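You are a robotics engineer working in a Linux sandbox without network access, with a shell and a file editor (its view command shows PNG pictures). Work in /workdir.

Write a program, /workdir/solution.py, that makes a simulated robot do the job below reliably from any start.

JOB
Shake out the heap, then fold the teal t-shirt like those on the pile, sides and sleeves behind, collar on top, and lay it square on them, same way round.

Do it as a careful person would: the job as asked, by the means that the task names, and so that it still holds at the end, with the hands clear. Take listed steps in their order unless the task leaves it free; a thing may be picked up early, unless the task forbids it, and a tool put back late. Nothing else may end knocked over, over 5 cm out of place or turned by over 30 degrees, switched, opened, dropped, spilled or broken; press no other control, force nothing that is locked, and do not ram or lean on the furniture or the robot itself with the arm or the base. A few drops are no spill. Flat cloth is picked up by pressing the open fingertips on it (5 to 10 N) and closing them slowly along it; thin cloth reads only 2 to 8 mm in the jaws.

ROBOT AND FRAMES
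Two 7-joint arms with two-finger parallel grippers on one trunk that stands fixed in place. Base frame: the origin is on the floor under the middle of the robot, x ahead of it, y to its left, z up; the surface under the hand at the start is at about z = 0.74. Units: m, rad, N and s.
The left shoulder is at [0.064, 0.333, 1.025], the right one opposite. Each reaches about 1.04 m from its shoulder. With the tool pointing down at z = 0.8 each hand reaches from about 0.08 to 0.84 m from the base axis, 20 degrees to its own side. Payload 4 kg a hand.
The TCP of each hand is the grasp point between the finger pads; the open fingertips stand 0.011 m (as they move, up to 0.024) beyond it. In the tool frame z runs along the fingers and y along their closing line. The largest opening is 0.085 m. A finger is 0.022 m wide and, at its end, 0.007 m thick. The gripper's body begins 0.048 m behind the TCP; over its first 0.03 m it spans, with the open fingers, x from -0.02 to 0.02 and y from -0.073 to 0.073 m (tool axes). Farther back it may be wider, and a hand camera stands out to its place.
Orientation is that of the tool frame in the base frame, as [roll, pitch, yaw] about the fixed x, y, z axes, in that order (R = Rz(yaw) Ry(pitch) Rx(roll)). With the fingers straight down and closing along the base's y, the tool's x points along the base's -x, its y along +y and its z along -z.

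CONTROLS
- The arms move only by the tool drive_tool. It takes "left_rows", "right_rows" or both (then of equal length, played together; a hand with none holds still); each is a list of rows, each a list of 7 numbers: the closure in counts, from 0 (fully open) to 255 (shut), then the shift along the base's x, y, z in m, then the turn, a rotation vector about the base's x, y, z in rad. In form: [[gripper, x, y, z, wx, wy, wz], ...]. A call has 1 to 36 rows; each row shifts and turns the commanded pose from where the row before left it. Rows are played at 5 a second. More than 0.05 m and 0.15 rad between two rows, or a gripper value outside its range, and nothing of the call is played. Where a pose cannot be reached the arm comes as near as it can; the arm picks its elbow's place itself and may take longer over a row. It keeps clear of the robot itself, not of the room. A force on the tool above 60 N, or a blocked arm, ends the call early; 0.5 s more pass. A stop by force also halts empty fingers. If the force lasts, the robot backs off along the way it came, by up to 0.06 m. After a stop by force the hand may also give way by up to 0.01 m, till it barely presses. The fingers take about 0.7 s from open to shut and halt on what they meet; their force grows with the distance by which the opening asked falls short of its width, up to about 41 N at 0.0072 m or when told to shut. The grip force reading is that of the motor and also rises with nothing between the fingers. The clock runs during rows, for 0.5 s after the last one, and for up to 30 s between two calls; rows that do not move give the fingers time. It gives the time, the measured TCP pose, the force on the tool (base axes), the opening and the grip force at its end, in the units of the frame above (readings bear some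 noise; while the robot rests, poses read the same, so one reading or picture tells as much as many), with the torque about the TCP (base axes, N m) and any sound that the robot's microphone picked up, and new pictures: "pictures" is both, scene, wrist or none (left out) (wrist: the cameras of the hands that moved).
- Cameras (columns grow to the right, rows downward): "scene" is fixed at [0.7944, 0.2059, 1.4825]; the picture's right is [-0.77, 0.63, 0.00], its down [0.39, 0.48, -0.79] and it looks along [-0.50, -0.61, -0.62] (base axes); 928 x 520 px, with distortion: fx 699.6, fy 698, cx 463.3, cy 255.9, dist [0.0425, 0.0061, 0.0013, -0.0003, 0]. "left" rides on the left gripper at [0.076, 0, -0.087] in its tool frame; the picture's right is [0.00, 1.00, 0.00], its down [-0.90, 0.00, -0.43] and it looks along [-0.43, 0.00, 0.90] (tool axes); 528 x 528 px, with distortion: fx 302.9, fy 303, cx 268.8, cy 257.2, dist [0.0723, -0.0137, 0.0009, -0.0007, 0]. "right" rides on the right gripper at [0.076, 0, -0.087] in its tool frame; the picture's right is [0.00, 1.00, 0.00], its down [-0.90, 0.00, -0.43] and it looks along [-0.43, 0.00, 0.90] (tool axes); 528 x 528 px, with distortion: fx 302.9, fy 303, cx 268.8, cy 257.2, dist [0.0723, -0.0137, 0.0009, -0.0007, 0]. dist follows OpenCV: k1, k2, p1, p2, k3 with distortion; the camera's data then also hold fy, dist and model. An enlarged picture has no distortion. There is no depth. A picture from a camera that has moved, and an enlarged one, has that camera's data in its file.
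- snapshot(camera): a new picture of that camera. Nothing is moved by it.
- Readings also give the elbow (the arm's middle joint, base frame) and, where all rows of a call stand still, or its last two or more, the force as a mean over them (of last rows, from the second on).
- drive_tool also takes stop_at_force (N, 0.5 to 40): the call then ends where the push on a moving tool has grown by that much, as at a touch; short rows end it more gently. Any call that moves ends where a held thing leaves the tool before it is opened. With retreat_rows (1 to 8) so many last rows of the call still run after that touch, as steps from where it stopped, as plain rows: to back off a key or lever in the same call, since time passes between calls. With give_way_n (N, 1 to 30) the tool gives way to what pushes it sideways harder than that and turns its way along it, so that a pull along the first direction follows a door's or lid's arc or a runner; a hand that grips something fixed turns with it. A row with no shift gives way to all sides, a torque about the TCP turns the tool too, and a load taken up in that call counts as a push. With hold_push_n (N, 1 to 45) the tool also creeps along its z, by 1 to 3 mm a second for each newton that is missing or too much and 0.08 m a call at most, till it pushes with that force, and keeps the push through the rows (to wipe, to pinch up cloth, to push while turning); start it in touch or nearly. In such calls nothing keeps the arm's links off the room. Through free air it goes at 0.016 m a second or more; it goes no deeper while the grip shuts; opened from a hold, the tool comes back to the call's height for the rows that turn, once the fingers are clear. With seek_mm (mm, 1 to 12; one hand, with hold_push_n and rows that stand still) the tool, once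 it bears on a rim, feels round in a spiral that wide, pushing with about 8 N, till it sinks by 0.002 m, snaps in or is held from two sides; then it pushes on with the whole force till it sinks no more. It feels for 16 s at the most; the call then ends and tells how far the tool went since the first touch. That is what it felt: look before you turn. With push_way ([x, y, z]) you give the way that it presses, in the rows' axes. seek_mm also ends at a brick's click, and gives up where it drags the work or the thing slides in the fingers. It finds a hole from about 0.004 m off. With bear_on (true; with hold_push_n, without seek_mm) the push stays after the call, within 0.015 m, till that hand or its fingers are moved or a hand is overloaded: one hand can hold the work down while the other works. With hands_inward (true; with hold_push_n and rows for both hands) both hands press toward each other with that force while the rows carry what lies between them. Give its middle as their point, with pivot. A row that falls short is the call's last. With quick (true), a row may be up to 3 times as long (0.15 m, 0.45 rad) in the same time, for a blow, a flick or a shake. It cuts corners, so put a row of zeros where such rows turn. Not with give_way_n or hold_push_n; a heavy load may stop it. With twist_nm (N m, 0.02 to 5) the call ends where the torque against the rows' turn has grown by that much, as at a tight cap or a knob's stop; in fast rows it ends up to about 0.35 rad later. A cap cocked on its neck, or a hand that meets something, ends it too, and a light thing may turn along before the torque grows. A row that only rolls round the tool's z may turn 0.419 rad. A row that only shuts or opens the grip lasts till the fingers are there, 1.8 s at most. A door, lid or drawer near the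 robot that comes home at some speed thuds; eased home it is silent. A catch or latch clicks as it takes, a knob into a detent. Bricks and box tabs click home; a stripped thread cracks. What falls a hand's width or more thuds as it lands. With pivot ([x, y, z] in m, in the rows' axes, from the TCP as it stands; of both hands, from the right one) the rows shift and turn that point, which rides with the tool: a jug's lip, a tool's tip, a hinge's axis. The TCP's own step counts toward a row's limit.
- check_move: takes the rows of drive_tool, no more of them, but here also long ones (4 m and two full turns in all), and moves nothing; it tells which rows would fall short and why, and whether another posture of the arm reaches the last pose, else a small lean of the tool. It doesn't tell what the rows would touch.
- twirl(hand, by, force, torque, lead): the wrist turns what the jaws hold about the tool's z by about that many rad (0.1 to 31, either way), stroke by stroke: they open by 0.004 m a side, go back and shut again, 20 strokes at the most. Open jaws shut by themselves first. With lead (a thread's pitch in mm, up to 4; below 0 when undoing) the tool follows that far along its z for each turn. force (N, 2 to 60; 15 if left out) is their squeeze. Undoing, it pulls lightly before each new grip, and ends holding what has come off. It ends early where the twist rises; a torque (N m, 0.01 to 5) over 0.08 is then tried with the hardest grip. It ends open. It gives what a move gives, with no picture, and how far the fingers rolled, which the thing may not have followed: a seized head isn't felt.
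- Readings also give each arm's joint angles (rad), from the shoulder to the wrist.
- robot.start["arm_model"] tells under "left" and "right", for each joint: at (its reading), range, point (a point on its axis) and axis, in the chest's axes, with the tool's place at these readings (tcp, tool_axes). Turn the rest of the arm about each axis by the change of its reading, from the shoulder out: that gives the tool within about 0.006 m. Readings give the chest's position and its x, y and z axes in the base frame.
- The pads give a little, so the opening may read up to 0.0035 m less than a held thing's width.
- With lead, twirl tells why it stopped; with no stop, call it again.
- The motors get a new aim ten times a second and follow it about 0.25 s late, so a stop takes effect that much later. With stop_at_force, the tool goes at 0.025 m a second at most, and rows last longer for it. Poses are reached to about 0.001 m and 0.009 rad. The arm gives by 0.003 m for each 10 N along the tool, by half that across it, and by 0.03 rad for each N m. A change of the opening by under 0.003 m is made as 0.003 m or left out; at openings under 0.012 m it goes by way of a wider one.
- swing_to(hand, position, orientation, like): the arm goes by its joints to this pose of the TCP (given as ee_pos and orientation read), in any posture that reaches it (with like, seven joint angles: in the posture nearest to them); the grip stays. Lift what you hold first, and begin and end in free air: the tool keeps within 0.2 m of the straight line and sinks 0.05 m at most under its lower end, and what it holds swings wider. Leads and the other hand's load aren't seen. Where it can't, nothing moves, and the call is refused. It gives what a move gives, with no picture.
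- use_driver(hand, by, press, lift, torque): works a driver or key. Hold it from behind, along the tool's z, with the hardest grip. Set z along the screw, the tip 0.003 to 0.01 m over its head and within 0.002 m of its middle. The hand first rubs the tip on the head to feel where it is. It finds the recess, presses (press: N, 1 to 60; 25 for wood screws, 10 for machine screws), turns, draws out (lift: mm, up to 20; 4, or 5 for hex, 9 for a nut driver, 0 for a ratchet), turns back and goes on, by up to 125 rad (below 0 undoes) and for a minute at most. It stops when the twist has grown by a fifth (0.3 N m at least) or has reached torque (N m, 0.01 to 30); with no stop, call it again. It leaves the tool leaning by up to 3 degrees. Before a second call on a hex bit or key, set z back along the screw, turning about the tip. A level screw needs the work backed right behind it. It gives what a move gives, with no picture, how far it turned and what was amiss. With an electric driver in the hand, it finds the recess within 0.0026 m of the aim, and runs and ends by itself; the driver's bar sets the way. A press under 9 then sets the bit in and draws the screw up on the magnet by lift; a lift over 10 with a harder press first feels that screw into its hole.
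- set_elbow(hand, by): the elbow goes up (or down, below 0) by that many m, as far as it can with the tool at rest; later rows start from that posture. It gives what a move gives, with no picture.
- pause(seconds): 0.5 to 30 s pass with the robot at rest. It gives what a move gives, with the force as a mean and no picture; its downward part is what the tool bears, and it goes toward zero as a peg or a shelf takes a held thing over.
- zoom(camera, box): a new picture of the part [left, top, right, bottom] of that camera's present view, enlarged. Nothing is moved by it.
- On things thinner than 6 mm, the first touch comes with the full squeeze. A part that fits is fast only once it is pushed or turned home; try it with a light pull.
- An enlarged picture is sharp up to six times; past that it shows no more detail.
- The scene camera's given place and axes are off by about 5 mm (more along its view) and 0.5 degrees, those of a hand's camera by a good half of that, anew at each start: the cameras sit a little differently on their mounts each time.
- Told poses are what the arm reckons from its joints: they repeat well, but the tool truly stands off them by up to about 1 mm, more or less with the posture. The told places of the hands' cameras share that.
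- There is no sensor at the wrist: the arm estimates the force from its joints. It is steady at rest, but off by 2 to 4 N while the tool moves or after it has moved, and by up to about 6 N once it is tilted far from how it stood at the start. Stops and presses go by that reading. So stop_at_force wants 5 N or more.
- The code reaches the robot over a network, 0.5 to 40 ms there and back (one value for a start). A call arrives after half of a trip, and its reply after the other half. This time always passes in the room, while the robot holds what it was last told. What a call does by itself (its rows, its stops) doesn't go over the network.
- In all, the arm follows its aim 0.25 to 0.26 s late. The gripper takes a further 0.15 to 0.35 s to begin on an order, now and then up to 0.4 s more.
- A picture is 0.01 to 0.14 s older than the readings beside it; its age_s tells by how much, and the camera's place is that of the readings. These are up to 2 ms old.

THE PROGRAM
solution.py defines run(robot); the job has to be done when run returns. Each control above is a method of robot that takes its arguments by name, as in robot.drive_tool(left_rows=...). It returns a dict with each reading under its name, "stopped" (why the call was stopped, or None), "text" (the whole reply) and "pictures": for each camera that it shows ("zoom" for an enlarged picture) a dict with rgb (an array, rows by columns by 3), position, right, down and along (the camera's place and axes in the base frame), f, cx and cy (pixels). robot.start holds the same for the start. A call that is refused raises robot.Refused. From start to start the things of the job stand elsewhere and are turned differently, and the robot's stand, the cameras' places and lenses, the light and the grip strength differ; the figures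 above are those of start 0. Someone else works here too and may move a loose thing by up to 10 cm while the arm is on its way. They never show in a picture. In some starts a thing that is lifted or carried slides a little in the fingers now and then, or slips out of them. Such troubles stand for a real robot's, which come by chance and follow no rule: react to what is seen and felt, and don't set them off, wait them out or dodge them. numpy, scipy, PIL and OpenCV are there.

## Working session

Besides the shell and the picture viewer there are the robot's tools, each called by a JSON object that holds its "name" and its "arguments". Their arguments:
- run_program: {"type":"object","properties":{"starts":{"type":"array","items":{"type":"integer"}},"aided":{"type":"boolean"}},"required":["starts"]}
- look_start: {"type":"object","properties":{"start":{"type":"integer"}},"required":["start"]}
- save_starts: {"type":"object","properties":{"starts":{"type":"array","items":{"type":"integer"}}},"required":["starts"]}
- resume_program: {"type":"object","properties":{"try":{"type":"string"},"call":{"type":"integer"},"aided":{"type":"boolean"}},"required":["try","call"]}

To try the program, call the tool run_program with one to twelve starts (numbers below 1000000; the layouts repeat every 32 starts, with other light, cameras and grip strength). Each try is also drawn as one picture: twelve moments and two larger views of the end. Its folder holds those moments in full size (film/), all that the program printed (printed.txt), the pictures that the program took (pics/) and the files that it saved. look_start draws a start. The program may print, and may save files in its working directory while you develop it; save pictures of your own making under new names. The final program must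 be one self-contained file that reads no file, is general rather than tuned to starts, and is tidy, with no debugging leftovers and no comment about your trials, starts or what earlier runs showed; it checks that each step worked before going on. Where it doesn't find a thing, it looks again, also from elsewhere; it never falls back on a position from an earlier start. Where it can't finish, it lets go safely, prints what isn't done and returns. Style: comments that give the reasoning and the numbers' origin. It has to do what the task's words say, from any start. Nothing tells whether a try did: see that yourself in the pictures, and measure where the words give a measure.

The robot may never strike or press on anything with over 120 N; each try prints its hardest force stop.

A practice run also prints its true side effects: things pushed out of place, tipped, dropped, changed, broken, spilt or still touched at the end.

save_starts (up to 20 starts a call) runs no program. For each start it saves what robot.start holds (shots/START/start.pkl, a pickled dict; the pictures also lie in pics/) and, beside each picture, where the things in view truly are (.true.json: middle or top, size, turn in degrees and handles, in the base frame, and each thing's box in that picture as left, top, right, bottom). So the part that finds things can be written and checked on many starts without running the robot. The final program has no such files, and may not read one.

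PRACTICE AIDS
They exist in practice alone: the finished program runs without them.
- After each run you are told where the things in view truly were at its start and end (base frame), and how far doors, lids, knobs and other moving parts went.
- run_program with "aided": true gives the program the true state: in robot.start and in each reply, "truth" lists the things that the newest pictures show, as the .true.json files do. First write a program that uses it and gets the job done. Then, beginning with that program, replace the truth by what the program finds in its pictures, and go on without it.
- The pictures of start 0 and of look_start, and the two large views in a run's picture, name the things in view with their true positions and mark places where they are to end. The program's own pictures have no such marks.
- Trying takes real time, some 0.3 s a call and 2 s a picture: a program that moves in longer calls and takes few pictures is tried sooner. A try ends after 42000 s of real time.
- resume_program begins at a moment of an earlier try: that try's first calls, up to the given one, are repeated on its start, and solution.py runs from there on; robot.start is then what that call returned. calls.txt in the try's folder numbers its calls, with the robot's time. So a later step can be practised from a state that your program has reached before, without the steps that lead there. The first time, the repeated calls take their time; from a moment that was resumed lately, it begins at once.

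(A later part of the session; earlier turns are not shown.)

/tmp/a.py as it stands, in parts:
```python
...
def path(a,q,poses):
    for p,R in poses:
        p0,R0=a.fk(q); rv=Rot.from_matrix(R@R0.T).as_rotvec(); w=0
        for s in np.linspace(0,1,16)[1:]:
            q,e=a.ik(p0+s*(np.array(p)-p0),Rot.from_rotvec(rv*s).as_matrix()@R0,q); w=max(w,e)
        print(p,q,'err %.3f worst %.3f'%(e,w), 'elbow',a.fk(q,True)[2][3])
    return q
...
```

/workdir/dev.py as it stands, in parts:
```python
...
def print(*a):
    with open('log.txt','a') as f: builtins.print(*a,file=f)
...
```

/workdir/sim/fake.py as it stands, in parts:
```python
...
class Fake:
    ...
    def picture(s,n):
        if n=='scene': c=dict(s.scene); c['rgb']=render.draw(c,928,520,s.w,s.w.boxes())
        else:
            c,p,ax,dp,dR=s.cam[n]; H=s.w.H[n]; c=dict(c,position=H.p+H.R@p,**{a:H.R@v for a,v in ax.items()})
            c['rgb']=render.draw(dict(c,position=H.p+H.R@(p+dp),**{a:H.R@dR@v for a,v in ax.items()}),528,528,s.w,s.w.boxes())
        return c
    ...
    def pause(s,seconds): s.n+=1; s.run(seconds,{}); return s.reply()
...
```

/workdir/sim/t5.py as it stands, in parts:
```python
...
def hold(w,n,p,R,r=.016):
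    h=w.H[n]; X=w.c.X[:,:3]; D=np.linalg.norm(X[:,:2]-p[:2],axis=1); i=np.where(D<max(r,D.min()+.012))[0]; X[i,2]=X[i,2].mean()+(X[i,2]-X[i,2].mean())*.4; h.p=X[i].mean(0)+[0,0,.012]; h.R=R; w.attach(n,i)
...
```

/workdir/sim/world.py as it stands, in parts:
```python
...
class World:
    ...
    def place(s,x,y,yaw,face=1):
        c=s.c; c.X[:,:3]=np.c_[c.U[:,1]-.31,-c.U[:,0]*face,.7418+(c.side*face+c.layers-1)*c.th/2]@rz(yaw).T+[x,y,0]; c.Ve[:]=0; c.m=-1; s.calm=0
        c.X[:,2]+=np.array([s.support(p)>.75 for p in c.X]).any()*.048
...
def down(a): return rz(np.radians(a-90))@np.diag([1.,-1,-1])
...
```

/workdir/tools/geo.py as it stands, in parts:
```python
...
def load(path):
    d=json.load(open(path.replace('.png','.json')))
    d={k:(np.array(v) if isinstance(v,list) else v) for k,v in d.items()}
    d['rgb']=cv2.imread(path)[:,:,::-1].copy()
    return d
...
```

View /workdir/v/a.png

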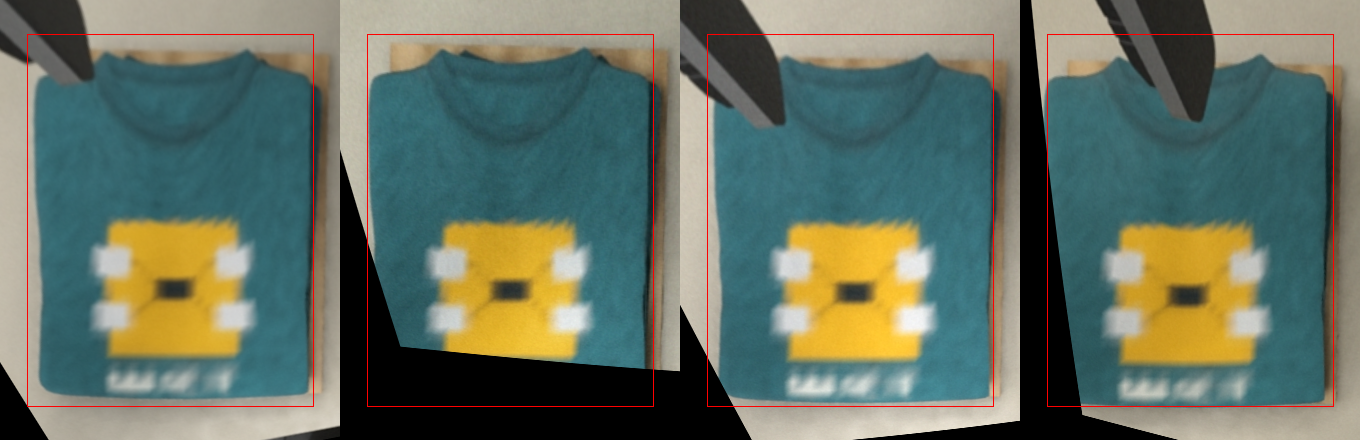

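```bash
cd /workdir; cat > fold.py <<'E'
"""Shake out a heaped t-shirt, fold it like those on the pile and lay it on them.

Opening.  Whatever point of a shirt is held, the cloth that hangs lowest is a hem
corner or a sleeve, and from either of those it is the other one across the
diagonal.  So the hands take the lowest tip in turn; the tip is first trailed onto
the table, where one picture gives its place.  Laid down from the diagonal, the shirt
shows the shoulder above the held hem corner, and from that side it hangs flat.

Folding.  Cloth that is lifted along a line falls into a fold on that line.  The
shirt is lifted by the cross fold, which puts the hem behind, and then by one side
fold, which puts that side and sleeve behind.  The other side goes under as the shirt
is lowered onto the pile in a zigzag.

Lengths are in m and angles in degrees.  A garment's own axes are x towards its collar
and y to the left of that, seen from above.
"""
import cv2
import numpy as np
from scipy.optimize import least_squares
from scipy.spatial.transform import Rotation

HANDS = ('left', 'right')
TABLE = 0.74
PILE_TOP = TABLE + 0.044        # a board of 0.006 and two shirts of 0.019 each

# The arm's links, from its model.  Poses are planned for the fingertips, where the
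# cloth leaves the hand; they stand 0.011 to 0.024 beyond the TCP.
UPPER_ARM, FOREARM, WRIST_TO_TCP, TCP_TO_TIP = 0.42, 0.314, 0.309, 0.022
WIDE = 0.085
EMPTY = 0.0008                  # shut jaws read 0, one layer of jersey 0.0012


def mirrored(half):
    half = np.array(half, float)
    return np.vstack([half, half[::-1] * [1, -1]])


# Outlines measured in pictures from above, with the middle of the print as origin.
HEM, SEAM, COLLAR = -0.37, 0.23, 0.252
CROSS_FOLD, SIDE_FOLD = -0.113, 0.137
SHOULDER = (0.202, 0.222)
NECK = [(0.235, 0.085), (COLLAR, 0.072), (0.238, 0.04)]
SLEEVE = [(0.015, SEAM), (-0.012, 0.255), (0.10, 0.347)]
SHIRT = mirrored([(HEM, SEAM), *SLEEVE, SHOULDER, *NECK])
HALVED = mirrored([(CROSS_FOLD, SEAM), *SLEEVE, SHOULDER, *NECK])
FOLDED = mirrored([(-0.109, 0.138), (0.216, 0.138), (0.228, 0.085), (0.242, 0.072), (0.23, 0.04)])
PRINT_AREA = 0.013              # its yellow part, in square metres
PINCH_WIDTH = 0.05
FOLD_PINCH_WIDTH = 0.05
PUSH = 7


class Setback(Exception):
    """A step did not work; the shirt has to be put down and looked at afresh."""


def heading(angle):
    return np.array([np.cos(np.radians(angle)), np.sin(np.radians(angle))])


def bearing(vector):
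    return np.degrees(np.arctan2(vector[1], vector[0]))


def wrapped(angle):
    return (angle + 180) % 360 - 180


def placed(pose, points):
    """Points in a garment's own axes, for the garment at pose (x, y, angle)."""
    c, s = heading(pose[2])
    return np.asarray(points, float) @ [[c, s], [-s, c]] + pose[:2]


def own(pose, points):
    """The inverse of placed."""
    c, s = heading(pose[2])
    return (np.asarray(points, float) - pose[:2]) @ [[c, -s], [s, c]]


# ------------------------------------------------------------------------ vision

CELL = 0.0025
ORIGIN = np.array([0.1, -0.85])
GRID = np.stack(np.meshgrid(np.arange(400), np.arange(600), indexing='ij'), -1) * CELL + ORIGIN


def project(picture, points):
    """Pixels of base frame points, and the points' depths."""
    p = points - np.asarray(picture['position'])
    depth = p @ picture['along']
    x, y = (p @ picture[axis] / np.maximum(depth, 1e-3) for axis in ('right', 'down'))
    x, y = np.clip(x, -1.6, 1.6), np.clip(y, -1.6, 1.6)     # the lens model ends there
    k1, k2, p1, p2, k3 = picture.get('dist', np.zeros(5))
    r2 = x * x + y * y
    gain = 1 + r2 * (k1 + r2 * (k2 + r2 * k3))
    u = (x * gain + 2 * p1 * x * y + p2 * (r2 + 2 * x * x)) * picture['f'] + picture['cx']
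    v = (y * gain + 2 * p2 * x * y + p1 * (r2 + 2 * y * y)) * picture.get('fy', picture['f']) + picture['cy']
    return u, v, depth


def disc(radius):
    return cv2.getStructuringElement(cv2.MORPH_ELLIPSE, (2 * round(radius / CELL) + 1,) * 2)


def area_of(outline, margin=0.0):
    """The cells that an outline covers, grown or shrunk by a margin."""
    cells = np.zeros(GRID.shape[:2], np.uint8)
    corners = (np.asarray(outline) - ORIGIN)[:, ::-1] / CELL
    cv2.fillPoly(cells, [np.round(corners).astype(np.int32)], 1)
    return (cv2.dilate if margin > 0 else cv2.erode)(cells, disc(abs(margin))) > 0


def blobs(cells, least):
    """The connected parts of at least that area, the largest first."""
    count, labels, stats, _ = cv2.connectedComponentsWithStats(cells.astype(np.uint8))
    sizes = stats[:, cv2.CC_STAT_AREA] * CELL ** 2
    return [labels == i for i in sorted(range(1, count), key=lambda i: -sizes[i]) if sizes[i] >= least]


def sample(image, points):
    """Values of a map at points between its cells."""
    at = np.clip((np.asarray(points) - ORIGIN) / CELL, 0, np.array(image.shape) - 1.001)
    i, j = at.astype(int).T
    a, b = (at % 1).T
    return ((image[i, j] * (1 - b) + image[i, j + 1] * b) * (1 - a)
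            + (image[i + 1, j] * (1 - b) + image[i + 1, j + 1] * b) * a)


def along_edges(outline, step=0.008):
    return np.vstack([np.linspace(a, b, max(1, round(np.linalg.norm(b - a) / step)), endpoint=False)
                      for a, b in zip(outline, np.roll(outline, -1, 0))])


class Photo:
    """A picture from an open hand, without the pixels that show the robot."""

    def __init__(self, picture, other_arm):
        self.picture = picture
        rgb = cv2.GaussianBlur(np.asarray(picture['rgb'], np.float32), (0, 0), 0.8) + 1
        v, u = np.indices(rgb.shape[:2])
        u, v = (u - picture['cx']) / picture['f'], (v - picture['cy']) / picture['f']
        # The open fingers reach into the picture's lower corners, the palm into its bottom.
        clear = ~((v > 0.11) & (abs(u) > 0.31) | (v > 0.55))
        self.clear = clear.astype(np.uint8)
        for point, radius in other_arm:
            x, y, depth = project(picture, point)
            if depth > 0.03:
                size = picture['f'] * radius * np.linalg.norm(point - picture['position']) / depth ** 2
                cv2.circle(self.clear, (int(x), int(y)), int(size), 0, -1)
        # Table and walls are near grey, so they give the colour cast.
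        grey = clear & (rgb.min(2) > 0.62 * rgb.max(2)) & (rgb.min(2) > 60)
        cast = np.median(rgb[grey], 0) if grey.sum() > 2000 else np.ones(3)
        self.rgb = rgb / (cast / cast.mean()).astype(np.float32)


class TopView:
    """The photos merged into a map of the level plane at one height."""

    def __init__(self, photos, height):
        plane = np.dstack([GRID, np.full(GRID.shape[:2], height)])
        best = np.zeros(GRID.shape[:2])
        self.rgb = np.ones(plane.shape, np.float32)
        for photo in photos:
            u, v, _ = (a.astype(np.float32) for a in project(photo.picture, plane))
            # The steepest view counts, since it shifts raised cloth the least.
            ray = photo.picture['position'] - plane
            steep = ray[..., 2] / np.linalg.norm(ray, axis=2)
            steep *= cv2.remap(photo.clear, u, v, cv2.INTER_NEAREST)
            seen = cv2.remap(photo.rgb, u, v, cv2.INTER_LINEAR, borderMode=cv2.BORDER_REPLICATE)
            self.rgb[steep > best] = seen[steep > best]
            best = np.maximum(best, steep)
        self.known = best > 0.5
        red, green, blue = self.rgb.transpose(2, 0, 1)
        # Red over the other two is 0.45 to 0.7 in the teal cloth, over 0.85 elsewhere.
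        teal = self.known & (red < 0.39 * (green + blue)) & (green + blue > 2 * red + 16)
        teal = cv2.morphologyEx(teal.astype(np.uint8), cv2.MORPH_OPEN, disc(CELL)) > 0
        # Yellow with cloth round it is the print; the white parts of that are holes to fill.
        yellow = self.known & (blue < 0.55 * green) & (red > green) & (red > 60)
        self.print = np.zeros_like(teal)
        for blob in blobs(yellow, 0.0004):
            rim = (cv2.dilate(blob.astype(np.uint8), disc(0.015)) > 0) & ~blob & self.known
            if teal[rim].mean() > 0.3:
                self.print |= blob
        cloth = cv2.morphologyEx((teal | self.print).astype(np.uint8), cv2.MORPH_CLOSE, disc(0.005))
        contours, _ = cv2.findContours(cloth, cv2.RETR_EXTERNAL, cv2.CHAIN_APPROX_SIMPLE)
        self.cloth = (cv2.drawContours(cloth, contours, -1, 1, -1) > 0) & self.known

    def hide(self, cells):
        self.known = self.known & ~cells
        self.cloth = self.cloth & ~cells
        self.print = self.print & ~cells
        return self

    def fit(self, outline, guesses):
        """The pose that lays an outline on the cloth's edges, and the share of it that agrees."""
        bare = cv2.dilate((self.known & ~self.cloth).astype(np.uint8), disc(CELL)) > 0
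        edge = self.cloth & bare
        gap = cv2.distanceTransform((~edge).astype(np.uint8), cv2.DIST_L2, 5) * CELL
        known = cv2.erode(self.known.astype(np.uint8), disc(0.005)).astype(np.float32)
        points = along_edges(outline)

        def agreement(pose, within):
            at = placed(pose, points)
            seen = sample(known, at)
            # Points that can't be seen count a little against a pose.
            return (seen * np.clip(1.5 - sample(gap, at) / within, 0, 1)).sum() / (seen.sum() + 15)

        pose = np.array(max(guesses, key=lambda guess: agreement(np.array(guess), 0.02)), float)
        for scale in (0.015, 0.004):
            seen = points[sample(known, placed(pose, points)) > 0.5]
            if len(seen) > 10:
                pose = least_squares(lambda p: sample(gap, placed(p, seen)), pose, loss='cauchy', f_scale=scale,
                                     x_scale=[0.01, 0.01, 3], diff_step=None, max_nfev=40).x
        return pose, agreement(pose, 0.008)

    def search(self, outline):
        """For each turn of an outline, the place where it covers the most cloth and the least table."""
        coarse = 4
        votes = np.where(self.cloth, 1, -1).astype(np.float32) * self.known
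        votes = cv2.resize(votes, None, fx=1 / coarse, fy=1 / coarse, interpolation=cv2.INTER_AREA)
        reach = int(np.linalg.norm(outline, axis=1).max() / (coarse * CELL)) + 1
        found = []
        for angle in range(-180, 180, 5):
            stencil = np.zeros((2 * reach + 1,) * 2, np.float32)
            corners = placed(np.array([0, 0, angle]), outline)[:, ::-1] / (coarse * CELL) + reach
            cv2.fillPoly(stencil, [np.round(corners).astype(np.int32)], 1)
            score = cv2.filter2D(votes, -1, stencil, borderType=cv2.BORDER_CONSTANT)
            cell = np.array(np.unravel_index(score.argmax(), score.shape))
            found.append((score.max(), [*(ORIGIN + (cell * coarse + (coarse - 1) / 2) * CELL), angle]))
        found.sort(key=lambda entry: -entry[0])
        return [pose for score, pose in found if score >= 0.9 * found[0][0]] or [found[0][1]]

    def prints(self):
        """The middles of the prints that show nearly whole."""
        joined = cv2.morphologyEx(self.print.astype(np.uint8), cv2.MORPH_CLOSE, disc(0.005))
        return [GRID[blob].mean(0) for blob in blobs(joined, 0.8 * PRINT_AREA)]

    def covered(self, outline):
        """The share of the visible cells inside an outline that show cloth."""
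        inside = area_of(outline, -0.008) & self.known
        return self.cloth[inside].sum() / max(inside.sum(), 1)


def find_pile(photos):
    """The pose of the pile's top shirt, or None."""
    view = TopView(photos, PILE_TOP)
    fits = [view.fit(FOLDED, [(*middle, angle) for angle in range(-180, 180, 4)]) for middle in view.prints()]
    pose, agreement = max(fits, key=lambda fit: fit[1], default=(None, 0))
    return pose if agreement > 0.55 else None


def find_wall(photos, pile):
    """The y of the wall on the right: the longest straight step in colour that runs along x."""
    view = TopView(photos, TABLE)
    view.hide(cv2.dilate(view.cloth.astype(np.uint8), disc(0.03)) > 0)
    colour = cv2.GaussianBlur(np.log(view.rgb), (0, 0), 1)
    usable = cv2.erode(view.known.astype(np.uint8), disc(0.015)) > 0
    usable &= (abs(GRID[..., 0] - pile[0] - 0.2) < 0.25) & (GRID[..., 1] < pile[1] - 0.5)
    # Shadows change the brightness gradually and leave the tint, so the tint weighs more.
    step = np.roll(colour, 2, 1) - np.roll(colour, -2, 1)
    step = np.dstack([step.mean(2), 4 * (step[..., 0] - step[..., 2])]) * usable[..., None]
    strength = np.linalg.norm(step.sum(0), axis=1) / (usable.sum(0) + 30)
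    return GRID[0, strength.argmax(), 1] if strength.max() > 0.04 else None


# ------------------------------------------------------------------------ motion

def spot(xy, z, yaw, tilt=0.0):
    """A waypoint: the fingertips' place, the camera's side, and the outward tilt that is wanted."""
    return np.array([xy[0], xy[1], z, yaw, tilt], float)


class Arms:
    """Moves the hands along waypoints and watches what they hold."""

    def __init__(self, robot):
        self.robot = robot
        self.state = dict(robot.start)
        chest = np.array(self.state['chest position'])
        self.shoulder = {hand: chest + self.state['arm_model'][hand]['point'][1] for hand in HANDS}
        self.opening = dict.fromkeys(HANDS, WIDE)
        self.holding = set()
        self.at = {}

    def call(self, name, **arguments):
        try:
            reply = getattr(self.robot, name)(**arguments)
        except self.robot.Refused as refusal:
            reply = dict(self.robot.pause(seconds=0.5), stopped=f'refused: {refusal}')
        self.state.update(reply)
        return reply

    def tcp(self, hand):
        return np.array(self.state[hand + '_ee_pos']), Rotation.from_euler('xyz', self.state[hand + '_orientation'])

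    def tip(self, hand):
        position, turn = self.tcp(hand)
        return position + turn.apply([0, 0, TCP_TO_TIP])

    def outward(self, hand, xy):
        return bearing(np.asarray(xy) - self.shoulder[hand][:2])

    def facing(self, hand, xy, z, tilt=0.0):
        """A waypoint with the camera on the far side, where the wrist is in the middle of its range."""
        return spot(xy, z, self.outward(hand, xy), tilt)

    def pose(self, hand, point):
        """The TCP pose for a waypoint.  The tool tilts in the arm's plane, as little as the joints allow."""
        offset = point[:3] - self.shoulder[hand]
        tilt = np.radians(np.arange(-25, 95, 0.25))
        out = np.hypot(*offset[:2]) - (WRIST_TO_TCP + TCP_TO_TIP) * np.sin(tilt)
        up = offset[2] + (WRIST_TO_TCP + TCP_TO_TIP) * np.cos(tilt)
        span = np.hypot(out, up)
        forearm = np.arctan2(out, up) + np.arccos(
            np.clip((span ** 2 + FOREARM ** 2 - UPPER_ARM ** 2) / (2 * span * FOREARM), -1, 1))
        # The elbow allows spans from 0.24 to 0.73 and the wrist bends by 2.04 rad; keep some reserve.
        beyond = (np.maximum(span - 0.70, 0) + np.maximum(0.26 - span, 0)
                  + 0.2 * np.maximum(np.pi - tilt - forearm - 1.92, 0))
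        tilt = tilt[np.argmin(100 * beyond + abs(tilt - np.radians(point[4])))]
        axis = np.append(heading(bearing(offset) - 90), 0)
        turn = Rotation.from_rotvec(axis * tilt) * Rotation.from_euler('xz', [180, point[3]], degrees=True)
        return point[:3] - turn.apply([0, 0, TCP_TO_TIP]), turn

    def row(self, hand, shift=(0, 0, 0), turn=(0, 0, 0)):
        return [float(value) for value in (255 * (1 - self.opening[hand] / WIDE), *shift, *turn)]

    def drive(self, rows, **options):
        return self.call('drive_tool', **{hand + '_rows': rows[hand] for hand in rows}, **options)

    def check_hold(self):
        lost = {hand for hand in self.holding if self.state[hand + '_width'] < EMPTY}
        self.holding -= lost
        if lost:
            raise Setback('no cloth in the %s hand' % ' and '.join(sorted(lost)))

    def move(self, paths, speed=0.25, most_rows=24):
        """Take each hand through its waypoints; the hands reach their nth waypoints together."""
        track = {hand: [self.at[hand]] for hand in paths}
        for leg in range(max(map(len, paths.values()))):
            ends = {hand: (track[hand][-1], path[min(leg, len(path) - 1)]) for hand, path in paths.items()}
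            length = max(np.linalg.norm((b - a)[:3]) for a, b in ends.values())
            for count in range(int(length / (0.2 * speed) + 1), 80):
                points = {hand: np.linspace(a, b, count + 1) for hand, (a, b) in ends.items()}
                turns = [Rotation.concatenate([self.pose(hand, p)[1] for p in points[hand]]) for hand in paths]
                if max((turn[1:] * turn[:-1].inv()).magnitude().max() for turn in turns) < 0.28:
                    break
            for hand in paths:
                track[hand] += list(points[hand][1:])
        done, last, stops = 0, len(track[hand]) - 1, 0
        while done < last:
            # Short calls, so that a lost grip is noticed soon.
            upto = done + int(np.ceil((last - done) / np.ceil((last - done) / most_rows)))
            rows = {}
            for hand in paths:
                poses = [self.tcp(hand)] + [self.pose(hand, p) for p in track[hand][done + 1:upto + 1]]
                rows[hand] = [self.row(hand, q - p, (s * r.inv()).as_rotvec())
                              for (p, r), (q, s) in zip(poses, poses[1:])]
            steps = np.vstack(list(rows.values()))
            quick = (np.linalg.norm(steps[:, 1:4], axis=1).max() > 0.0499
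                     or np.linalg.norm(steps[:, 4:], axis=1).max() > 0.1499)
            stopped = self.drive(rows, quick=bool(quick))['stopped']
            if stopped:
                upto = min(range(done, upto + 1), key=lambda i: sum(
                    np.linalg.norm(track[hand][i][:3] - self.tip(hand)) for hand in paths))
                stops += 1
            done = upto
            for hand in paths:
                self.at[hand] = np.append(self.tip(hand), track[hand][done][3:]) if stopped else track[hand][done]
            self.check_hold()
            if stopped and (stops > 2 or 'force' in stopped or 'block' in stopped):
                raise Setback(stopped)

    def feel(self, shifts, force):
        """Creep by the shifts until something resists.  Tells whether it did."""
        count = int(max(map(np.linalg.norm, shifts.values())) / 0.045) + 1
        stopped = self.drive({hand: [self.row(hand, np.divide(shift, count))] * count
                              for hand, shift in shifts.items()}, stop_at_force=force)['stopped']
        for hand in shifts:
            self.at[hand] = np.append(self.tip(hand), self.at[hand][3:])
        self.check_hold()
        return bool(stopped)

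    def grip(self, hands, opening):
        self.opening.update(dict.fromkeys(hands, opening))
        self.holding = self.holding - set(hands) if opening else self.holding | set(hands)
        self.drive({hand: [self.row(hand)] for hand in hands})
        self.check_hold()

    def pinch(self, targets, opening, clearance=0.025):
        """Pick up flat cloth: press the open fingertips on it at the targets and close them slowly."""
        self.opening.update(dict.fromkeys(targets, opening))
        self.move({hand: [p + [0, 0, 0.09, 0, 0], p + [0, 0, clearance, 0, 0]] for hand, p in targets.items()}, 0.4)
        if not self.feel(dict.fromkeys(targets, (0, 0, -clearance - 0.015)), 6):
            raise Setback('nothing under the fingers')
        rows = {hand: [self.row(hand)] * 2 for hand in targets}
        # A row with a shift lasts 0.2 s, which sets the closing to 0.05 m/s.  Small steps
        # are not followed below 0.012, so the last stretch is one row.
        for width in np.arange(opening - 0.01, 0.014, -0.01):
            self.opening.update(dict.fromkeys(targets, width))
            for hand in targets:
                rows[hand].append(self.row(hand, (0, 0, 1e-4)))
        self.opening.update(dict.fromkeys(targets, 0))
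        self.drive({hand: rows[hand] + [self.row(hand)] for hand in targets},
                   hold_push_n=PUSH, push_way=[0, 0, -1])
        for hand in targets:
            self.at[hand] = np.append(self.tip(hand), self.at[hand][3:])
        self.holding |= set(targets)
        self.check_hold()

    def release(self, hands):
        """Open only a little, so that the fingers don't push the cloth about, and rise."""
        self.grip(hands, 0.035)
        self.move({hand: [self.at[hand] + [0, 0, 0.1, 0, 0]] for hand in hands})

    def shake(self, hands):
        stroke = np.array([0, 0, 0.1, 0, 0])
        self.move({hand: [self.at[hand] - stroke, self.at[hand]] * 2 + [self.at[hand]] * 2 for hand in hands}, 0.55)

    def photo(self, hand, picture=None):
        other = HANDS[hand == 'left']
        tcp, turn = self.tcp(other)
        joints = [self.shoulder[other], np.array(self.state[other + '_elbow']),
                  tcp - turn.apply([0, 0, WRIST_TO_TCP]), tcp - turn.apply([0, 0, 0.02])]
        balls = [(point, 0.06) for a, b in zip(joints, joints[1:]) for point in np.linspace(a, b, 10)]
        balls += [(tcp + turn.apply(place), 0.05) for place in ([0.08, 0, -0.11], [0, 0.04, -0.06], [0, -0.04, -0.06])]
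        return Photo(picture or self.call('snapshot', camera=hand)['pictures'][hand], balls)

    def unpark(self, points):
        """From the start posture to the working one: elbow up, wrist straight, camera on the far side."""
        rows = {}
        for hand, y in zip(HANDS, (0.12, -0.28)):
            # Half a turn swings the camera past the hand's right, so first get clear of the wall.
            shift = (np.array([0.45, y, 1.1]) - self.tcp(hand)[0]) / 6
            rows[hand] = [self.row(hand, shift)] * 6 + [self.row(hand, turn=(0, 0, np.pi / 8))] * 8
        self.drive(rows, quick=True)
        for hand, point in points.items():
            position, turn = self.pose(hand, point)
            self.call('swing_to', hand=hand, position=position.tolist(), orientation=turn.as_euler('xyz').tolist(),
                      like=[0, 0.3, 0, 1.2, 0, 1.2, 0])
            self.at[hand] = np.append(self.tip(hand), point[3:])


# ----------------------------------------------------------------------- the job

class Job:
    def __init__(self, robot):
        self.arms = Arms(robot)
        self.photos = []
        self.pile = None        # pose of the print on the pile's top shirt
        self.wall = None        # y of the wall
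        self.right = None       # y where the working strip ends on the wall's side
        self.near = None        # x where it ends on the robot's side

    # -- looking

    def lookouts(self):
        """Both cameras 0.65 m above the table, one over the pile and one over the strip beside it."""
        left, right = (0.2, -0.25) if self.right is None else (self.pile[1], self.right + 0.3)
        return {'left': spot((0.5, left), 1.25, 0, 15), 'right': spot((0.53, right), 1.25, 0, 15)}

    def look(self):
        arms = self.arms
        arms.opening.update(dict.fromkeys(HANDS, WIDE))
        paths = {}
        for hand, lookout in self.lookouts().items():
            # Outward first: rising close to the shoulder would throw the elbow round.
            paths[hand] = [spot(lookout, min(arms.at[hand][2] + 0.15, lookout[2]), 0, 5), lookout]
        arms.move(paths, 0.45)
        self.take_photos()

    def take_photos(self):
        self.photos = [self.arms.photo(hand) for hand in HANDS]
        pile = find_pile(self.photos)
        self.pile = self.pile if pile is None else pile

    def survey(self):
        """Find the pile and the wall, which bound the strip of table that is free to work on."""
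        arms = self.arms
        first = [arms.photo(hand, arms.state['pictures'][hand]) for hand in HANDS]
        arms.unpark(self.lookouts())
        self.take_photos()
        for xy in ((0.42, 0.05), (0.42, 0.35), (0.62, 0.2)):
            if self.pile is None:
                arms.move({'left': [spot(xy, 1.2, 0, 15)]}, 0.4)
                self.take_photos()
        if self.pile is None:
            raise LookupError('the pile of folded shirts was not found')
        walls = [find_wall(photos, self.pile) for photos in (first, self.photos)]
        # The nearer sighting counts; with none, allow no more room than the shirt needs.
        self.wall = max((y for y in walls if y is not None), default=self.pile[1] - 0.66)
        # Farther from the pile than 0.70 the left arm could not help.
        self.right = max(self.wall, self.pile[1] - 0.70)
        # The pile's fold lies at the table's edge, and the hands come no nearer than 0.30.
        self.near = max(0.30, self.pile[0] - 0.07)

    def pile_area(self, margin):
        """The pile with its board and the shirt below, which stand out by up to 0.015."""
        return area_of(placed(self.pile, mirrored([(-0.12, 0.153), (0.27, 0.153)])), margin)

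    def support(self, xy):
        on_pile = sample(self.pile_area(0.02), [xy])[0] > 0.5
        return PILE_TOP if on_pile else TABLE

    def shirt_view(self, photos, height=TABLE + 0.004):
        """The map without the pile, which has the shirt's colour, and with the shirt as its only cloth."""
        view = TopView(photos, height).hide(self.pile_area(0.015))
        # Seen at a slant, the pile's top also hides or mimics cloth beside it.
        corners = np.c_[placed(self.pile, mirrored([(-0.12, 0.15), (0.26, 0.15)])), np.full(4, PILE_TOP)]
        for photo in photos:
            eye = np.asarray(photo.picture['position'])
            view.hide(area_of((eye + (corners - eye) * (eye[2] - height) / (eye[2] - PILE_TOP))[:, :2], 0.005))
        parts = blobs(view.cloth, 0.004)
        if not parts:
            raise Setback('the shirt is not in view')
        view.hide(view.cloth & ~parts[0])
        return view

    def extreme(self, hand, direction, expected, inset):
        """Look for the cloth that reaches farthest in a direction; give a point that far inside it."""
        view = self.shirt_view([self.arms.photo(hand)], TABLE + 0.008)
        cloth = cv2.morphologyEx(view.cloth.astype(np.uint8), cv2.MORPH_OPEN, disc(0.005)) > 0
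        points = GRID[cloth & (np.linalg.norm(GRID - expected, axis=2) < 0.25)]
        if len(points) < 100:
            raise Setback('the cloth did not come to lie where it should')
        reach = points @ direction
        tip = points[reach.argmax()]
        # Half-way round a small arc about the tip lies the middle of the cloth behind it.
        arc = points[abs(np.linalg.norm(points - tip, axis=1) - inset) < CELL]
        inward = arc.mean(0) - tip
        return tip + inset * inward / np.linalg.norm(inward)

    # -- shaking out

    def grasp_heap(self):
        """The right hand takes the shirt where it is thickest."""
        arms = self.arms

        def thickest(photos):
            view = self.shirt_view(photos, TABLE + 0.06)
            depth = cv2.distanceTransform(view.cloth.astype(np.uint8), cv2.DIST_L2, 5)
            # The open hand is 0.073 wide on either side.
            depth[GRID[..., 1] < self.wall + 0.11] *= 1e-3
            xy = GRID[depth > 0.9 * depth.max()].mean(0)
            return np.maximum(xy, [0.3, self.wall + 0.11]), view.cloth.sum() * CELL ** 2

        xy, size = thickest(self.photos)
        # Look again from close by, since the heap may have been moved meanwhile.
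        arms.move({'right': [spot(xy, 1.02, 0, 10)]}, 0.4)
        if size < 0.08:
            xy, _ = thickest([arms.photo('right')])
            # So small a heap stands about 0.14 high: shut the fingers in its top layers.
            arms.move({'right': [spot(xy, TABLE + 0.18, 0), spot(xy, TABLE + 0.08, 0)]}, 0.3)
            try:
                return arms.grip(['right'], 0)
            except Setback:
                pass
        arms.pinch({'right': arms.facing('right', xy, self.support(xy))}, WIDE, 0.05)

    def take_hem(self, length):
        """Hang the shirt from the right hand, trail its lowest tip on the table and take that with the left."""
        arms, y = self.arms, self.right
        arms.move({'right': [arms.facing('right', (0.62, y + 0.25), 1.15, 20)],
                   'left': [spot((0.45, self.pile[1] + 0.08), 1.15, -30, 15)]}, most_rows=10)
        arms.move({'right': [arms.facing('right', (0.62, y + 0.33), 1.52)]}, 0.35, most_rows=12)
        arms.shake(['right'])
        # Higher up the hand has to stay farther out, or its elbow swings towards the wall.
        start = np.array([0.48 + max(length - 0.6, 0) * 0.7, y + 0.41])
        end = np.array([0.86, y + 0.16])
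        back = (start - end) / np.linalg.norm(start - end)
        expected = end + 0.38 * back
        # Friction holds a trailing cloth in a catenary, so the hand goes sideways faster than down at first.
        arms.opening['left'] = WIDE
        watch = arms.facing('left', expected + [-0.05, 0.24], 1.05, 25)
        arms.move({'right': [arms.facing('right', start, TABLE + length + 0.02),
                             arms.facing('right', (start + end) / 2, TABLE + length - 0.11),
                             arms.facing('right', end, TABLE + length - 0.31)],
                   'left': [arms.at['left'], arms.at['left'], watch]})
        xy = self.extreme('left', back, expected, 0.03)
        arms.pinch({'left': arms.facing('left', xy, TABLE)}, PINCH_WIDTH, 0.035)

    def take_sleeve(self):
        """The same with the hands changed: from a hem corner, the far sleeve hangs 0.73 down."""
        arms, y = self.arms, self.right
        arms.grip(['right'], WIDE)
        aside = spot((0.55, y + 0.14), 1.12, 0, 15)
        arms.move({'left': [arms.facing('left', (0.5, y + 0.52), 1.0), arms.facing('left', (0.56, y + 0.48), 1.56)],
                   'right': [arms.at['right'] + [-0.05, 0, 0.08, 0, 0], aside]}, 0.35, most_rows=12)
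        arms.shake(['left'])
        start, end = np.array([0.5, y + 0.35]), np.array([0.68, y + 0.77])
        back = (start - end) / np.linalg.norm(start - end)
        expected = end + 0.42 * back
        arms.move({'left': [arms.facing('left', start, TABLE + 0.74),
                            arms.facing('left', (start + end) / 2, TABLE + 0.63),
                            arms.facing('left', end, TABLE + 0.45)],
                   'right': [aside, aside, spot(expected - [0.02, 0.14], 1.05, 0, 15)]})
        xy = self.extreme('right', back, expected, 0.03)
        arms.pinch({'right': arms.facing('right', xy, TABLE)}, PINCH_WIDTH, 0.035)

    def carry(self, line, speed=0.25):
        """Move the held line; each entry gives the right hand's xy, the bearing of the left hand from
        it, and the height.  Both hands turn with the line, and their distance stays."""
        arms = self.arms
        span = arms.at['left'][:3] - arms.at['right'][:3]
        paths = {hand: [] for hand in HANDS}
        for xy, angle, z in line:
            for hand, distance in zip(HANDS, (np.linalg.norm(span), 0)):
                at = xy + distance * heading(angle)
                yaw = arms.at[hand][3] + wrapped(angle - bearing(span))
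                paths[hand].append(spot(at, max(z, self.support(at) + 0.02), yaw))
        arms.move(paths, speed)

    def spread(self, depth):
        """Lift the shirt by both hands, pull it taut, shake it and draw it flat onto the table.

        It hangs by depth.  Drawn towards the robot by as much, it comes to lie behind the hands.
        """
        arms, y = self.arms, self.right + 0.115
        span = np.linalg.norm(arms.at['left'][:3] - arms.at['right'][:3])
        far = min(self.near + depth + 0.02, 0.88)
        paths = {}
        for hand, offset in zip(HANDS, (span, 0)):
            top = spot((min(far, 0.78), y + offset), TABLE + depth + 0.13, -10)
            paths[hand] = [arms.at[hand] * 0.7 + top * 0.3 + [0, 0, 0.05, 0, 0], top]
        # The first waypoints lie no farther apart than the hands do now, so nothing is strained.
        arms.move(paths, 0.35)
        arms.feel({'left': (0, 0.06, 0), 'right': (0, -0.015, 0)}, 8)
        arms.move({'left': [arms.at['left'] - [0, 0.006, 0, 0, 0]]})
        arms.shake(HANDS)
        self.carry([((far, y), 90, TABLE + depth + 0.01),
                    (((far + self.near) / 2 - 0.02, y), 90, TABLE + depth / 2),
                    ((self.near, y), 90, TABLE + 0.04)])
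        return np.linalg.norm(arms.at['left'][:2] - arms.at['right'][:2])

    def take_shoulder(self):
        """The right hand leaves the sleeve for the shoulder on the side of the held hem corner."""
        arms = self.arms
        # That shoulder lies 0.40 along the diagonal and 0.41 off it.
        expected = arms.at['left'][:2] + [0.40, -0.39]
        arms.release(['right'])
        arms.opening['right'] = WIDE
        arms.move({'right': [spot((0.5, self.right + 0.2), 1.0, 0), spot(expected - [0.08, 0.05], 1.1, 0, 20)]}, 0.4)
        # Its corner points 17 degrees towards the sleeve that was held.
        xy = self.extreme('right', heading(-17), expected, 0.03)
        arms.pinch({'right': arms.facing('right', xy, TABLE)}, PINCH_WIDTH)

    def lay_flat(self):
        self.spread(SEAM + SHIRT[:, 1].max())
        self.arms.release(HANDS)

    def shake_out(self, length):
        self.take_hem(length)
        self.take_sleeve()
        self.spread(0.43)
        self.take_shoulder()
        self.lay_flat()

    def turn_over(self, pose):
        """Take the spread shirt by its far side and lay it out again, which puts the other face up."""
        arms = self.arms
        side = np.sign(own(pose, pose[:2] + [1, 0])[1])
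        hem, shoulder = placed(pose, [(HEM + 0.035, side * (SEAM - 0.025)), (SHOULDER[0] - 0.025, side * 0.21)])
        shoulder[1] = max(shoulder[1], self.wall + 0.085)
        arms.pinch({'left': arms.facing('left', hem, TABLE), 'right': arms.facing('right', shoulder, TABLE)},
                   PINCH_WIDTH)
        self.lay_flat()

    # -- folding

    def fold_across(self, view, pose):
        """Lift the shirt by both side seams on the cross fold and draw it down with the collar half on top."""
        arms = self.arms
        middle = placed(pose, (CROSS_FOLD, 0))
        targets = {}
        for hand, side in zip(HANDS, (1, -1)):
            line = middle + side * np.outer(np.arange(0.12, 0.27, CELL), heading(pose[2] + 90))
            cloth = np.flatnonzero(sample(view.cloth, line) > 0.5)
            if not len(cloth):
                raise Setback('a side seam is not where the outline has it')
            xy = line[cloth[-1]] - side * 0.025 * heading(pose[2] + 90)
            # The fingers close across the fold, unless the hand has to tilt: then they must close level.
            near = np.linalg.norm(xy - arms.shoulder[hand][:2]) < 0.68
            targets[hand] = spot(xy, TABLE, pose[2] + 90) if near else arms.facing(hand, xy, TABLE)
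        arms.pinch(targets, PINCH_WIDTH)
        # The collar ends 30 degrees to the right, which brings the right side fold within both hands' reach.
        angle, length = -30, COLLAR - CROSS_FOLD
        span = arms.at['left'][:2] - arms.at['right'][:2]
        end = np.array([self.near + 0.12, self.right + 0.46]) - np.linalg.norm(span) / 2 * heading(angle + 90)
        start = end + length * heading(angle)
        pivot = start + np.linalg.norm(span) * heading(angle + 90)
        turning = [(pivot - np.linalg.norm(span) * heading(a), a, TABLE + length + 0.06) for a in (20, 40, angle + 90)]
        self.carry([(arms.at['right'][:2] + [0.03, 0], bearing(span), TABLE + 0.2)] + turning)
        arms.call('pause', seconds=0.5)
        self.carry([(start, angle + 90, TABLE + length + 0.01),
                    (start - 0.10 * heading(angle), angle + 90, TABLE + length - 0.11),
                    (end + 0.02 * heading(angle), angle + 90, TABLE + 0.05),
                    (end, angle + 90, TABLE + 0.02)])
        arms.release(HANDS)

    def fold_onto_pile(self, view, pose):
        """Lift the halved shirt by its right side fold and lower it onto the pile in a zigzag."""
        arms = self.arms
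        # The second hand still has the hem under it, which would hang askew otherwise.
        holds = {'left': CROSS_FOLD + 0.02, 'right': CROSS_FOLD + 0.22}
        arms.pinch({hand: spot(placed(pose, (x, -SIDE_FOLD)), TABLE, pose[2]) for hand, x in holds.items()},
                   FOLD_PINCH_WIDTH)

        def follow(frames):
            arms.move({hand: [spot(placed(frame, (x, y)), z, frame[2]) for frame, y, z in frames]
                       for hand, x in holds.items()})

        # Peel it off the table in an arc, until it hangs free by the fold's width and the far sleeve.
        hang = SIDE_FOLD + SHIRT[:, 1].max()
        top = PILE_TOP + 0.012
        pile = self.pile + np.append(heading(self.pile[2]) * (-0.109 - CROSS_FOLD), 0)
        between = (pose + pile) / 2 + [0.05, 0, 0]
        follow([(pose, -SIDE_FOLD + 0.02, TABLE + 0.15), (pose + [0.05, 0, 0], -0.02, TABLE + 0.33),
                (between, -0.07, top + hang + 0.03), (pile, -0.07, top + hang + 0.03)])
        arms.call('pause', seconds=1.0)
        # The far side lands first and is drawn to the left fold; then the front comes back over it.
        follow([(pile, -0.07, top + hang), (pile, 0.04, top + 0.37), (pile, SIDE_FOLD, top + 2 * SIDE_FOLD)])
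        follow([(pile, 0.05, top + 0.21), (pile, -SIDE_FOLD + 0.03, top + 0.05), (pile, -SIDE_FOLD, top + 0.015)])
        arms.release(HANDS)

    # -- the whole

    def step(self):
        """Look at the shirt and do what its state calls for.  Tells whether it now lies on the pile."""
        view = self.shirt_view(self.photos)
        prints = view.prints()
        if prints:
            pose, agreement = view.fit(HALVED, [(*prints[0], angle) for angle in range(-180, 180, 4)])
            hem_shows = view.covered(placed(pose, mirrored([(CROSS_FOLD - 0.1, 0.2), (CROSS_FOLD - 0.03, 0.2)])))
            if agreement > 0.5 and hem_shows < 0.2 and abs(pose[2] + 30) < 25:
                self.fold_onto_pile(view, pose)
                return True
        pose, agreement = view.fit(SHIRT, view.search(SHIRT))
        body = view.covered(placed(pose, mirrored([(HEM, SEAM), SHOULDER])))
        pose[2] = wrapped(pose[2])
        in_place = abs(pose[2] + 90) < 30
        print(f'shirt at {pose.round(3)}, outline {agreement:.2f}, body {body:.2f}, print {np.round(prints, 3)}')
        if in_place and body > 0.9 and prints:
            pose[:2] = prints[0]
            self.fold_across(view, pose)
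        elif in_place and body > 0.8:
            self.turn_over(pose)
        else:
            self.grasp_heap()
            self.shake_out(0.58)
        return False

    def let_go(self):
        """Lower what is still held to the table and leave it there."""
        arms = self.arms
        for hand in sorted(arms.holding):
            try:
                if len(arms.holding) == 1:
                    arms.move({hand: [arms.facing(hand, (0.55, self.right + 0.36), TABLE + 0.2)]})
            except Setback:
                pass
            arms.holding.discard(hand)
            arms.grip([hand], WIDE)

    def run(self):
        self.survey()
        for _ in range(MOST_STEPS):
            try:
                finished = self.step()
                self.look()
                if finished:
                    return
            except Setback as setback:
                print('setback:', setback)
                self.let_go()
                self.look()
        print('not done: the shirt could not be folded onto the pile')


MOST_STEPS = 6


def run(robot):
    try:
        Job(robot).run()
    except (LookupError, Setback) as reason:
        print('not done:', reason)
E
cat > tools/vt.py <<'E'
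import sys,json,pickle,time; sys.path[:0]=['/workdir','/workdir/sim','/workdir/tools']
from fold import *; from fake import WALL
class R: pass
for n in range(32):
    r=R(); r.start=pickle.load(open(f'/workdir/shots/{n}/start.pkl','rb')); a=Arms(r); ph=[a.photo(h,r.start['pictures'][h]) for h in HANDS]
    T=[t for c in('left','right','scene') for t in json.load(open(f'/workdir/shots/{n}/pics/000_{c}.true.json'))['things'] if t['name'].startswith('folded') and t['centre'][2]>.77]
    tr=np.array([*T[0]['centre'][:2],(T[0]['yaw']+180)%180-90]) if T else np.array([.45,WALL[n]+.75,0]); tr[:2]-=.071*heading(tr[2])
    t=time.process_time(); p=find_pile(ph); w=find_wall(ph,tr)
    print(n,None if p is None else (p-tr).round(3),None if w is None else round(w-WALL[n],3),round(time.process_time()-t,2))
E
python tools/vt.py
```

```text
0 None None 0.13
1 None None 0.09
2 None None 0.09
3 None None 0.09
4 None None 0.09
5 None None 0.09
6 None None 0.08
7 None None 0.09
8 None None 0.09
9 None None 0.1
10 None None 0.1
11 None None 0.09
12 None None 0.09
13 None None 0.09
14 None None 0.09
15 None None 0.09
16 [-0.003 -0.005  0.015] None 0.11
17 None None 0.09
18 None None 0.09
19 None None 0.09
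20 None None 0.09
21 None None 0.09
22 None None 0.09
23 None None 0.09
24 None None 0.09
25 None None 0.09
26 None None 0.09
27 None None 0.09
28 None None 0.09
29 None None 0.09
30 None None 0.09
31 None None 0.09
```

```bash
cd /workdir; cat > /tmp/t.py <<'E'
import sys,json,pickle,time; sys.path[:0]=['/workdir','/workdir/sim','/workdir/tools']
from fold import *; from fake import WALL
class R: pass
ims=[]
for n in (0,4,20,28):
    r=R(); r.start=pickle.load(open(f'/workdir/shots/{n}/start.pkl','rb')); a=Arms(r); ph=[a.photo(h,r.start['pictures'][h]) for h in HANDS]
    v=TopView(ph,TABLE); im=np.clip(v.rgb,0,255).astype(np.uint8); im[~v.known]//=3; im[v.cloth]=(im[v.cloth]*.6+[0,100,0]); im[v.print]=(255,0,0); ims.append(im[::-1,::-1])
cv2.imwrite('v/a.png',np.vstack([np.hstack(ims[:2]),np.hstack(ims[2:])])[:,:,::-1])
E
rm v/a.png; python /tmp/t.py
```

```text
(no output)
```

View /workdir/v/a.png

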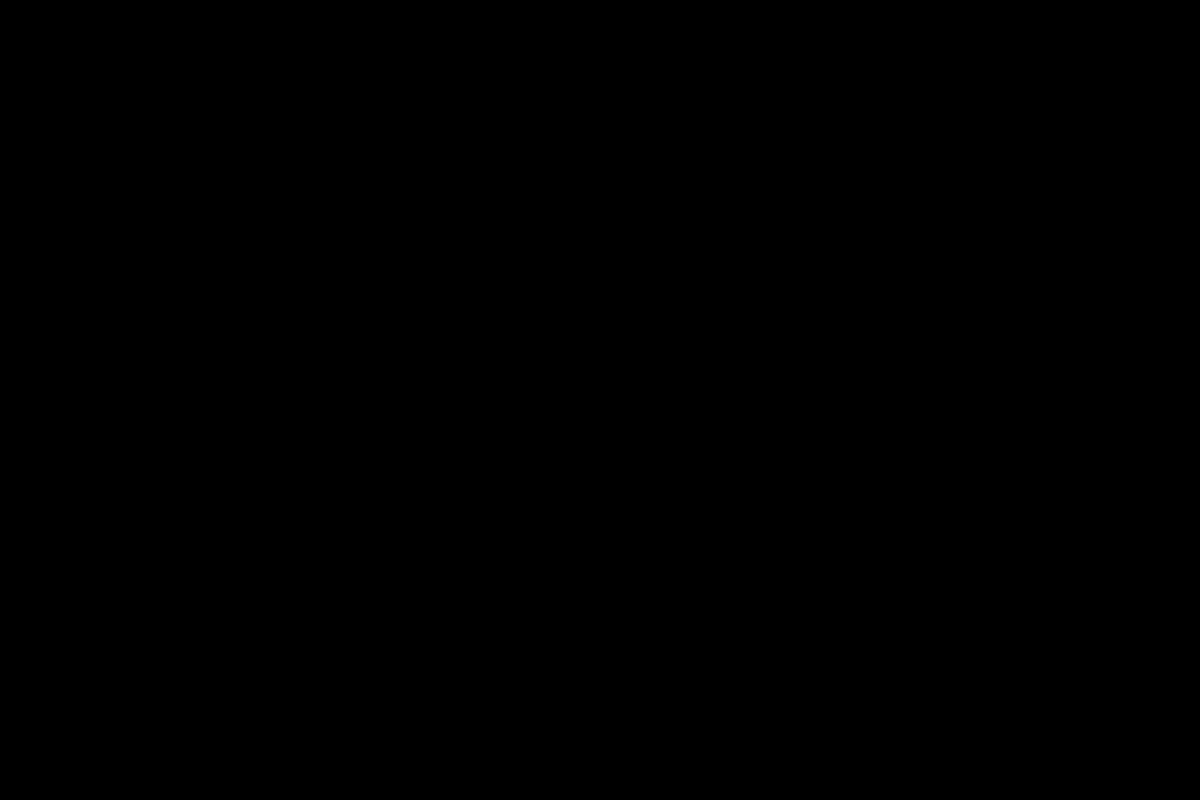

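```bash
cd /workdir; python - <<'E'
s=open('fold.py').read()
s=s.replace('''        self.clear = clear.astype(np.uint8)
        for point, radius in other_arm:
            x, y, depth = project(picture, point)
            if depth > 0.03:
                size = picture['f'] * radius * np.linalg.norm(point - picture['position']) / depth ** 2
                cv2.circle(self.clear, (int(x), int(y)), int(size), 0, -1)
''','''        self.clear = clear.astype(np.uint8)
''')
s=s.replace('''        self.picture = picture
        rgb''','''        self.picture = picture
        self.eye = np.asarray(picture['position'])
        self.other_arm = other_arm      # as balls: (middle, radius)
        rgb''')
s=s.replace('''            u, v, _ = (a.astype(np.float32) for a in project(photo.picture, plane))
            # The steepest view counts, since it shifts raised cloth the least.
            ray = photo.picture['position'] - plane
            steep = ray[..., 2] / np.linalg.norm(ray, axis=2)
            steep *= cv2.remap(photo.clear, u, v, cv2.INTER_NEAREST)
''','''            u, v = project(photo.picture, plane)
            ray = plane - photo.eye
            ray /= np.linalg.norm(ray, axis=2, keepdims=True)
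            # The steepest view counts, since it shifts raised cloth the least.
            steep = -ray[..., 2] * cv2.remap(photo.clear, u, v, cv2.INTER_NEAREST)
            for middle, radius in photo.other_arm:
                offset = middle - photo.eye
                steep[ray @ offset > np.sqrt(max(offset @ offset - radius ** 2, 0))] = 0
''')
s=s.replace('''    """Pixels of base frame points, and the points' depths."""''','''    """The pixels of base frame points."""''').replace("    return u, v, depth\n","    return u.astype(np.float32), v.astype(np.float32)\n")
s=s.replace('''            eye = np.asarray(photo.picture['position'])
            view.hide(area_of((eye + (corners - eye) * (eye[2] - height) / (eye[2] - PILE_TOP))[:, :2], 0.005))''','''            stretch = (photo.eye[2] - height) / (photo.eye[2] - PILE_TOP)
            view.hide(area_of((photo.eye + (corners - photo.eye) * stretch)[:, :2], 0.005))''')
s=s.replace('"""A picture from an open hand, without the pixels that show the robot."""','"""A picture from an open hand, with what is needed to leave the robot out of it."""')
open('fold.py','w').write(s)
E
rm v/a.png; python /tmp/t.py; python tools/vt.py
```

```text
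0 [ 0.002 -0.003 -1.615] -0.218 0.15
1 None -0.17 0.13
2 [ 0.004 -0.004 -1.486] 0.005 0.14
3 None 0.013 0.13
4 None -0.03 0.13
5 None -0.292 0.12
6 [-0.009 -0.005 -1.646] 0.02 0.13
7 [-0.    -0.008 -3.029] -0.025 0.14
8 [-0.003  0.    -1.081] -0.228 0.15
9 None -0.02 0.12
10 None -0.018 0.12
11 [-0.003 -0.005 -1.923] 0.065 0.14
12 [-1.000e-03 -2.000e-03 -2.982e+00] 0.065 0.15
13 None -0.013 0.12
14 [-0.002 -0.002 -1.976] -0.208 0.14
15 [ 1.000e-03 -3.000e-03 -2.483e+00] -0.012 0.13
16 [-0.003 -0.005  0.015] 0.033 0.14
17 None 0.023 0.11
18 [-0.005  0.003 -1.473] -0.273 0.13
19 [ 0.009 -0.013 -3.249] 0.005 0.13
20 [-2.000e-03 -6.000e-03 -3.406e+00] 0.005 0.14
21 [-5.000e-03 -1.000e-03 -2.325e+00] -0.263 0.14
22 None 0.047 0.12
23 None 0.02 0.13
24 None -0.02 0.12
25 None 0.003 0.12
26 [-1.000e-03 -3.000e-03 -2.617e+00] -0.025 0.14
27 None -0.01 0.12
28 None -0.057 0.12
29 None -0.025 0.12
30 None -0.023 0.11
31 None -0.008 0.13
```

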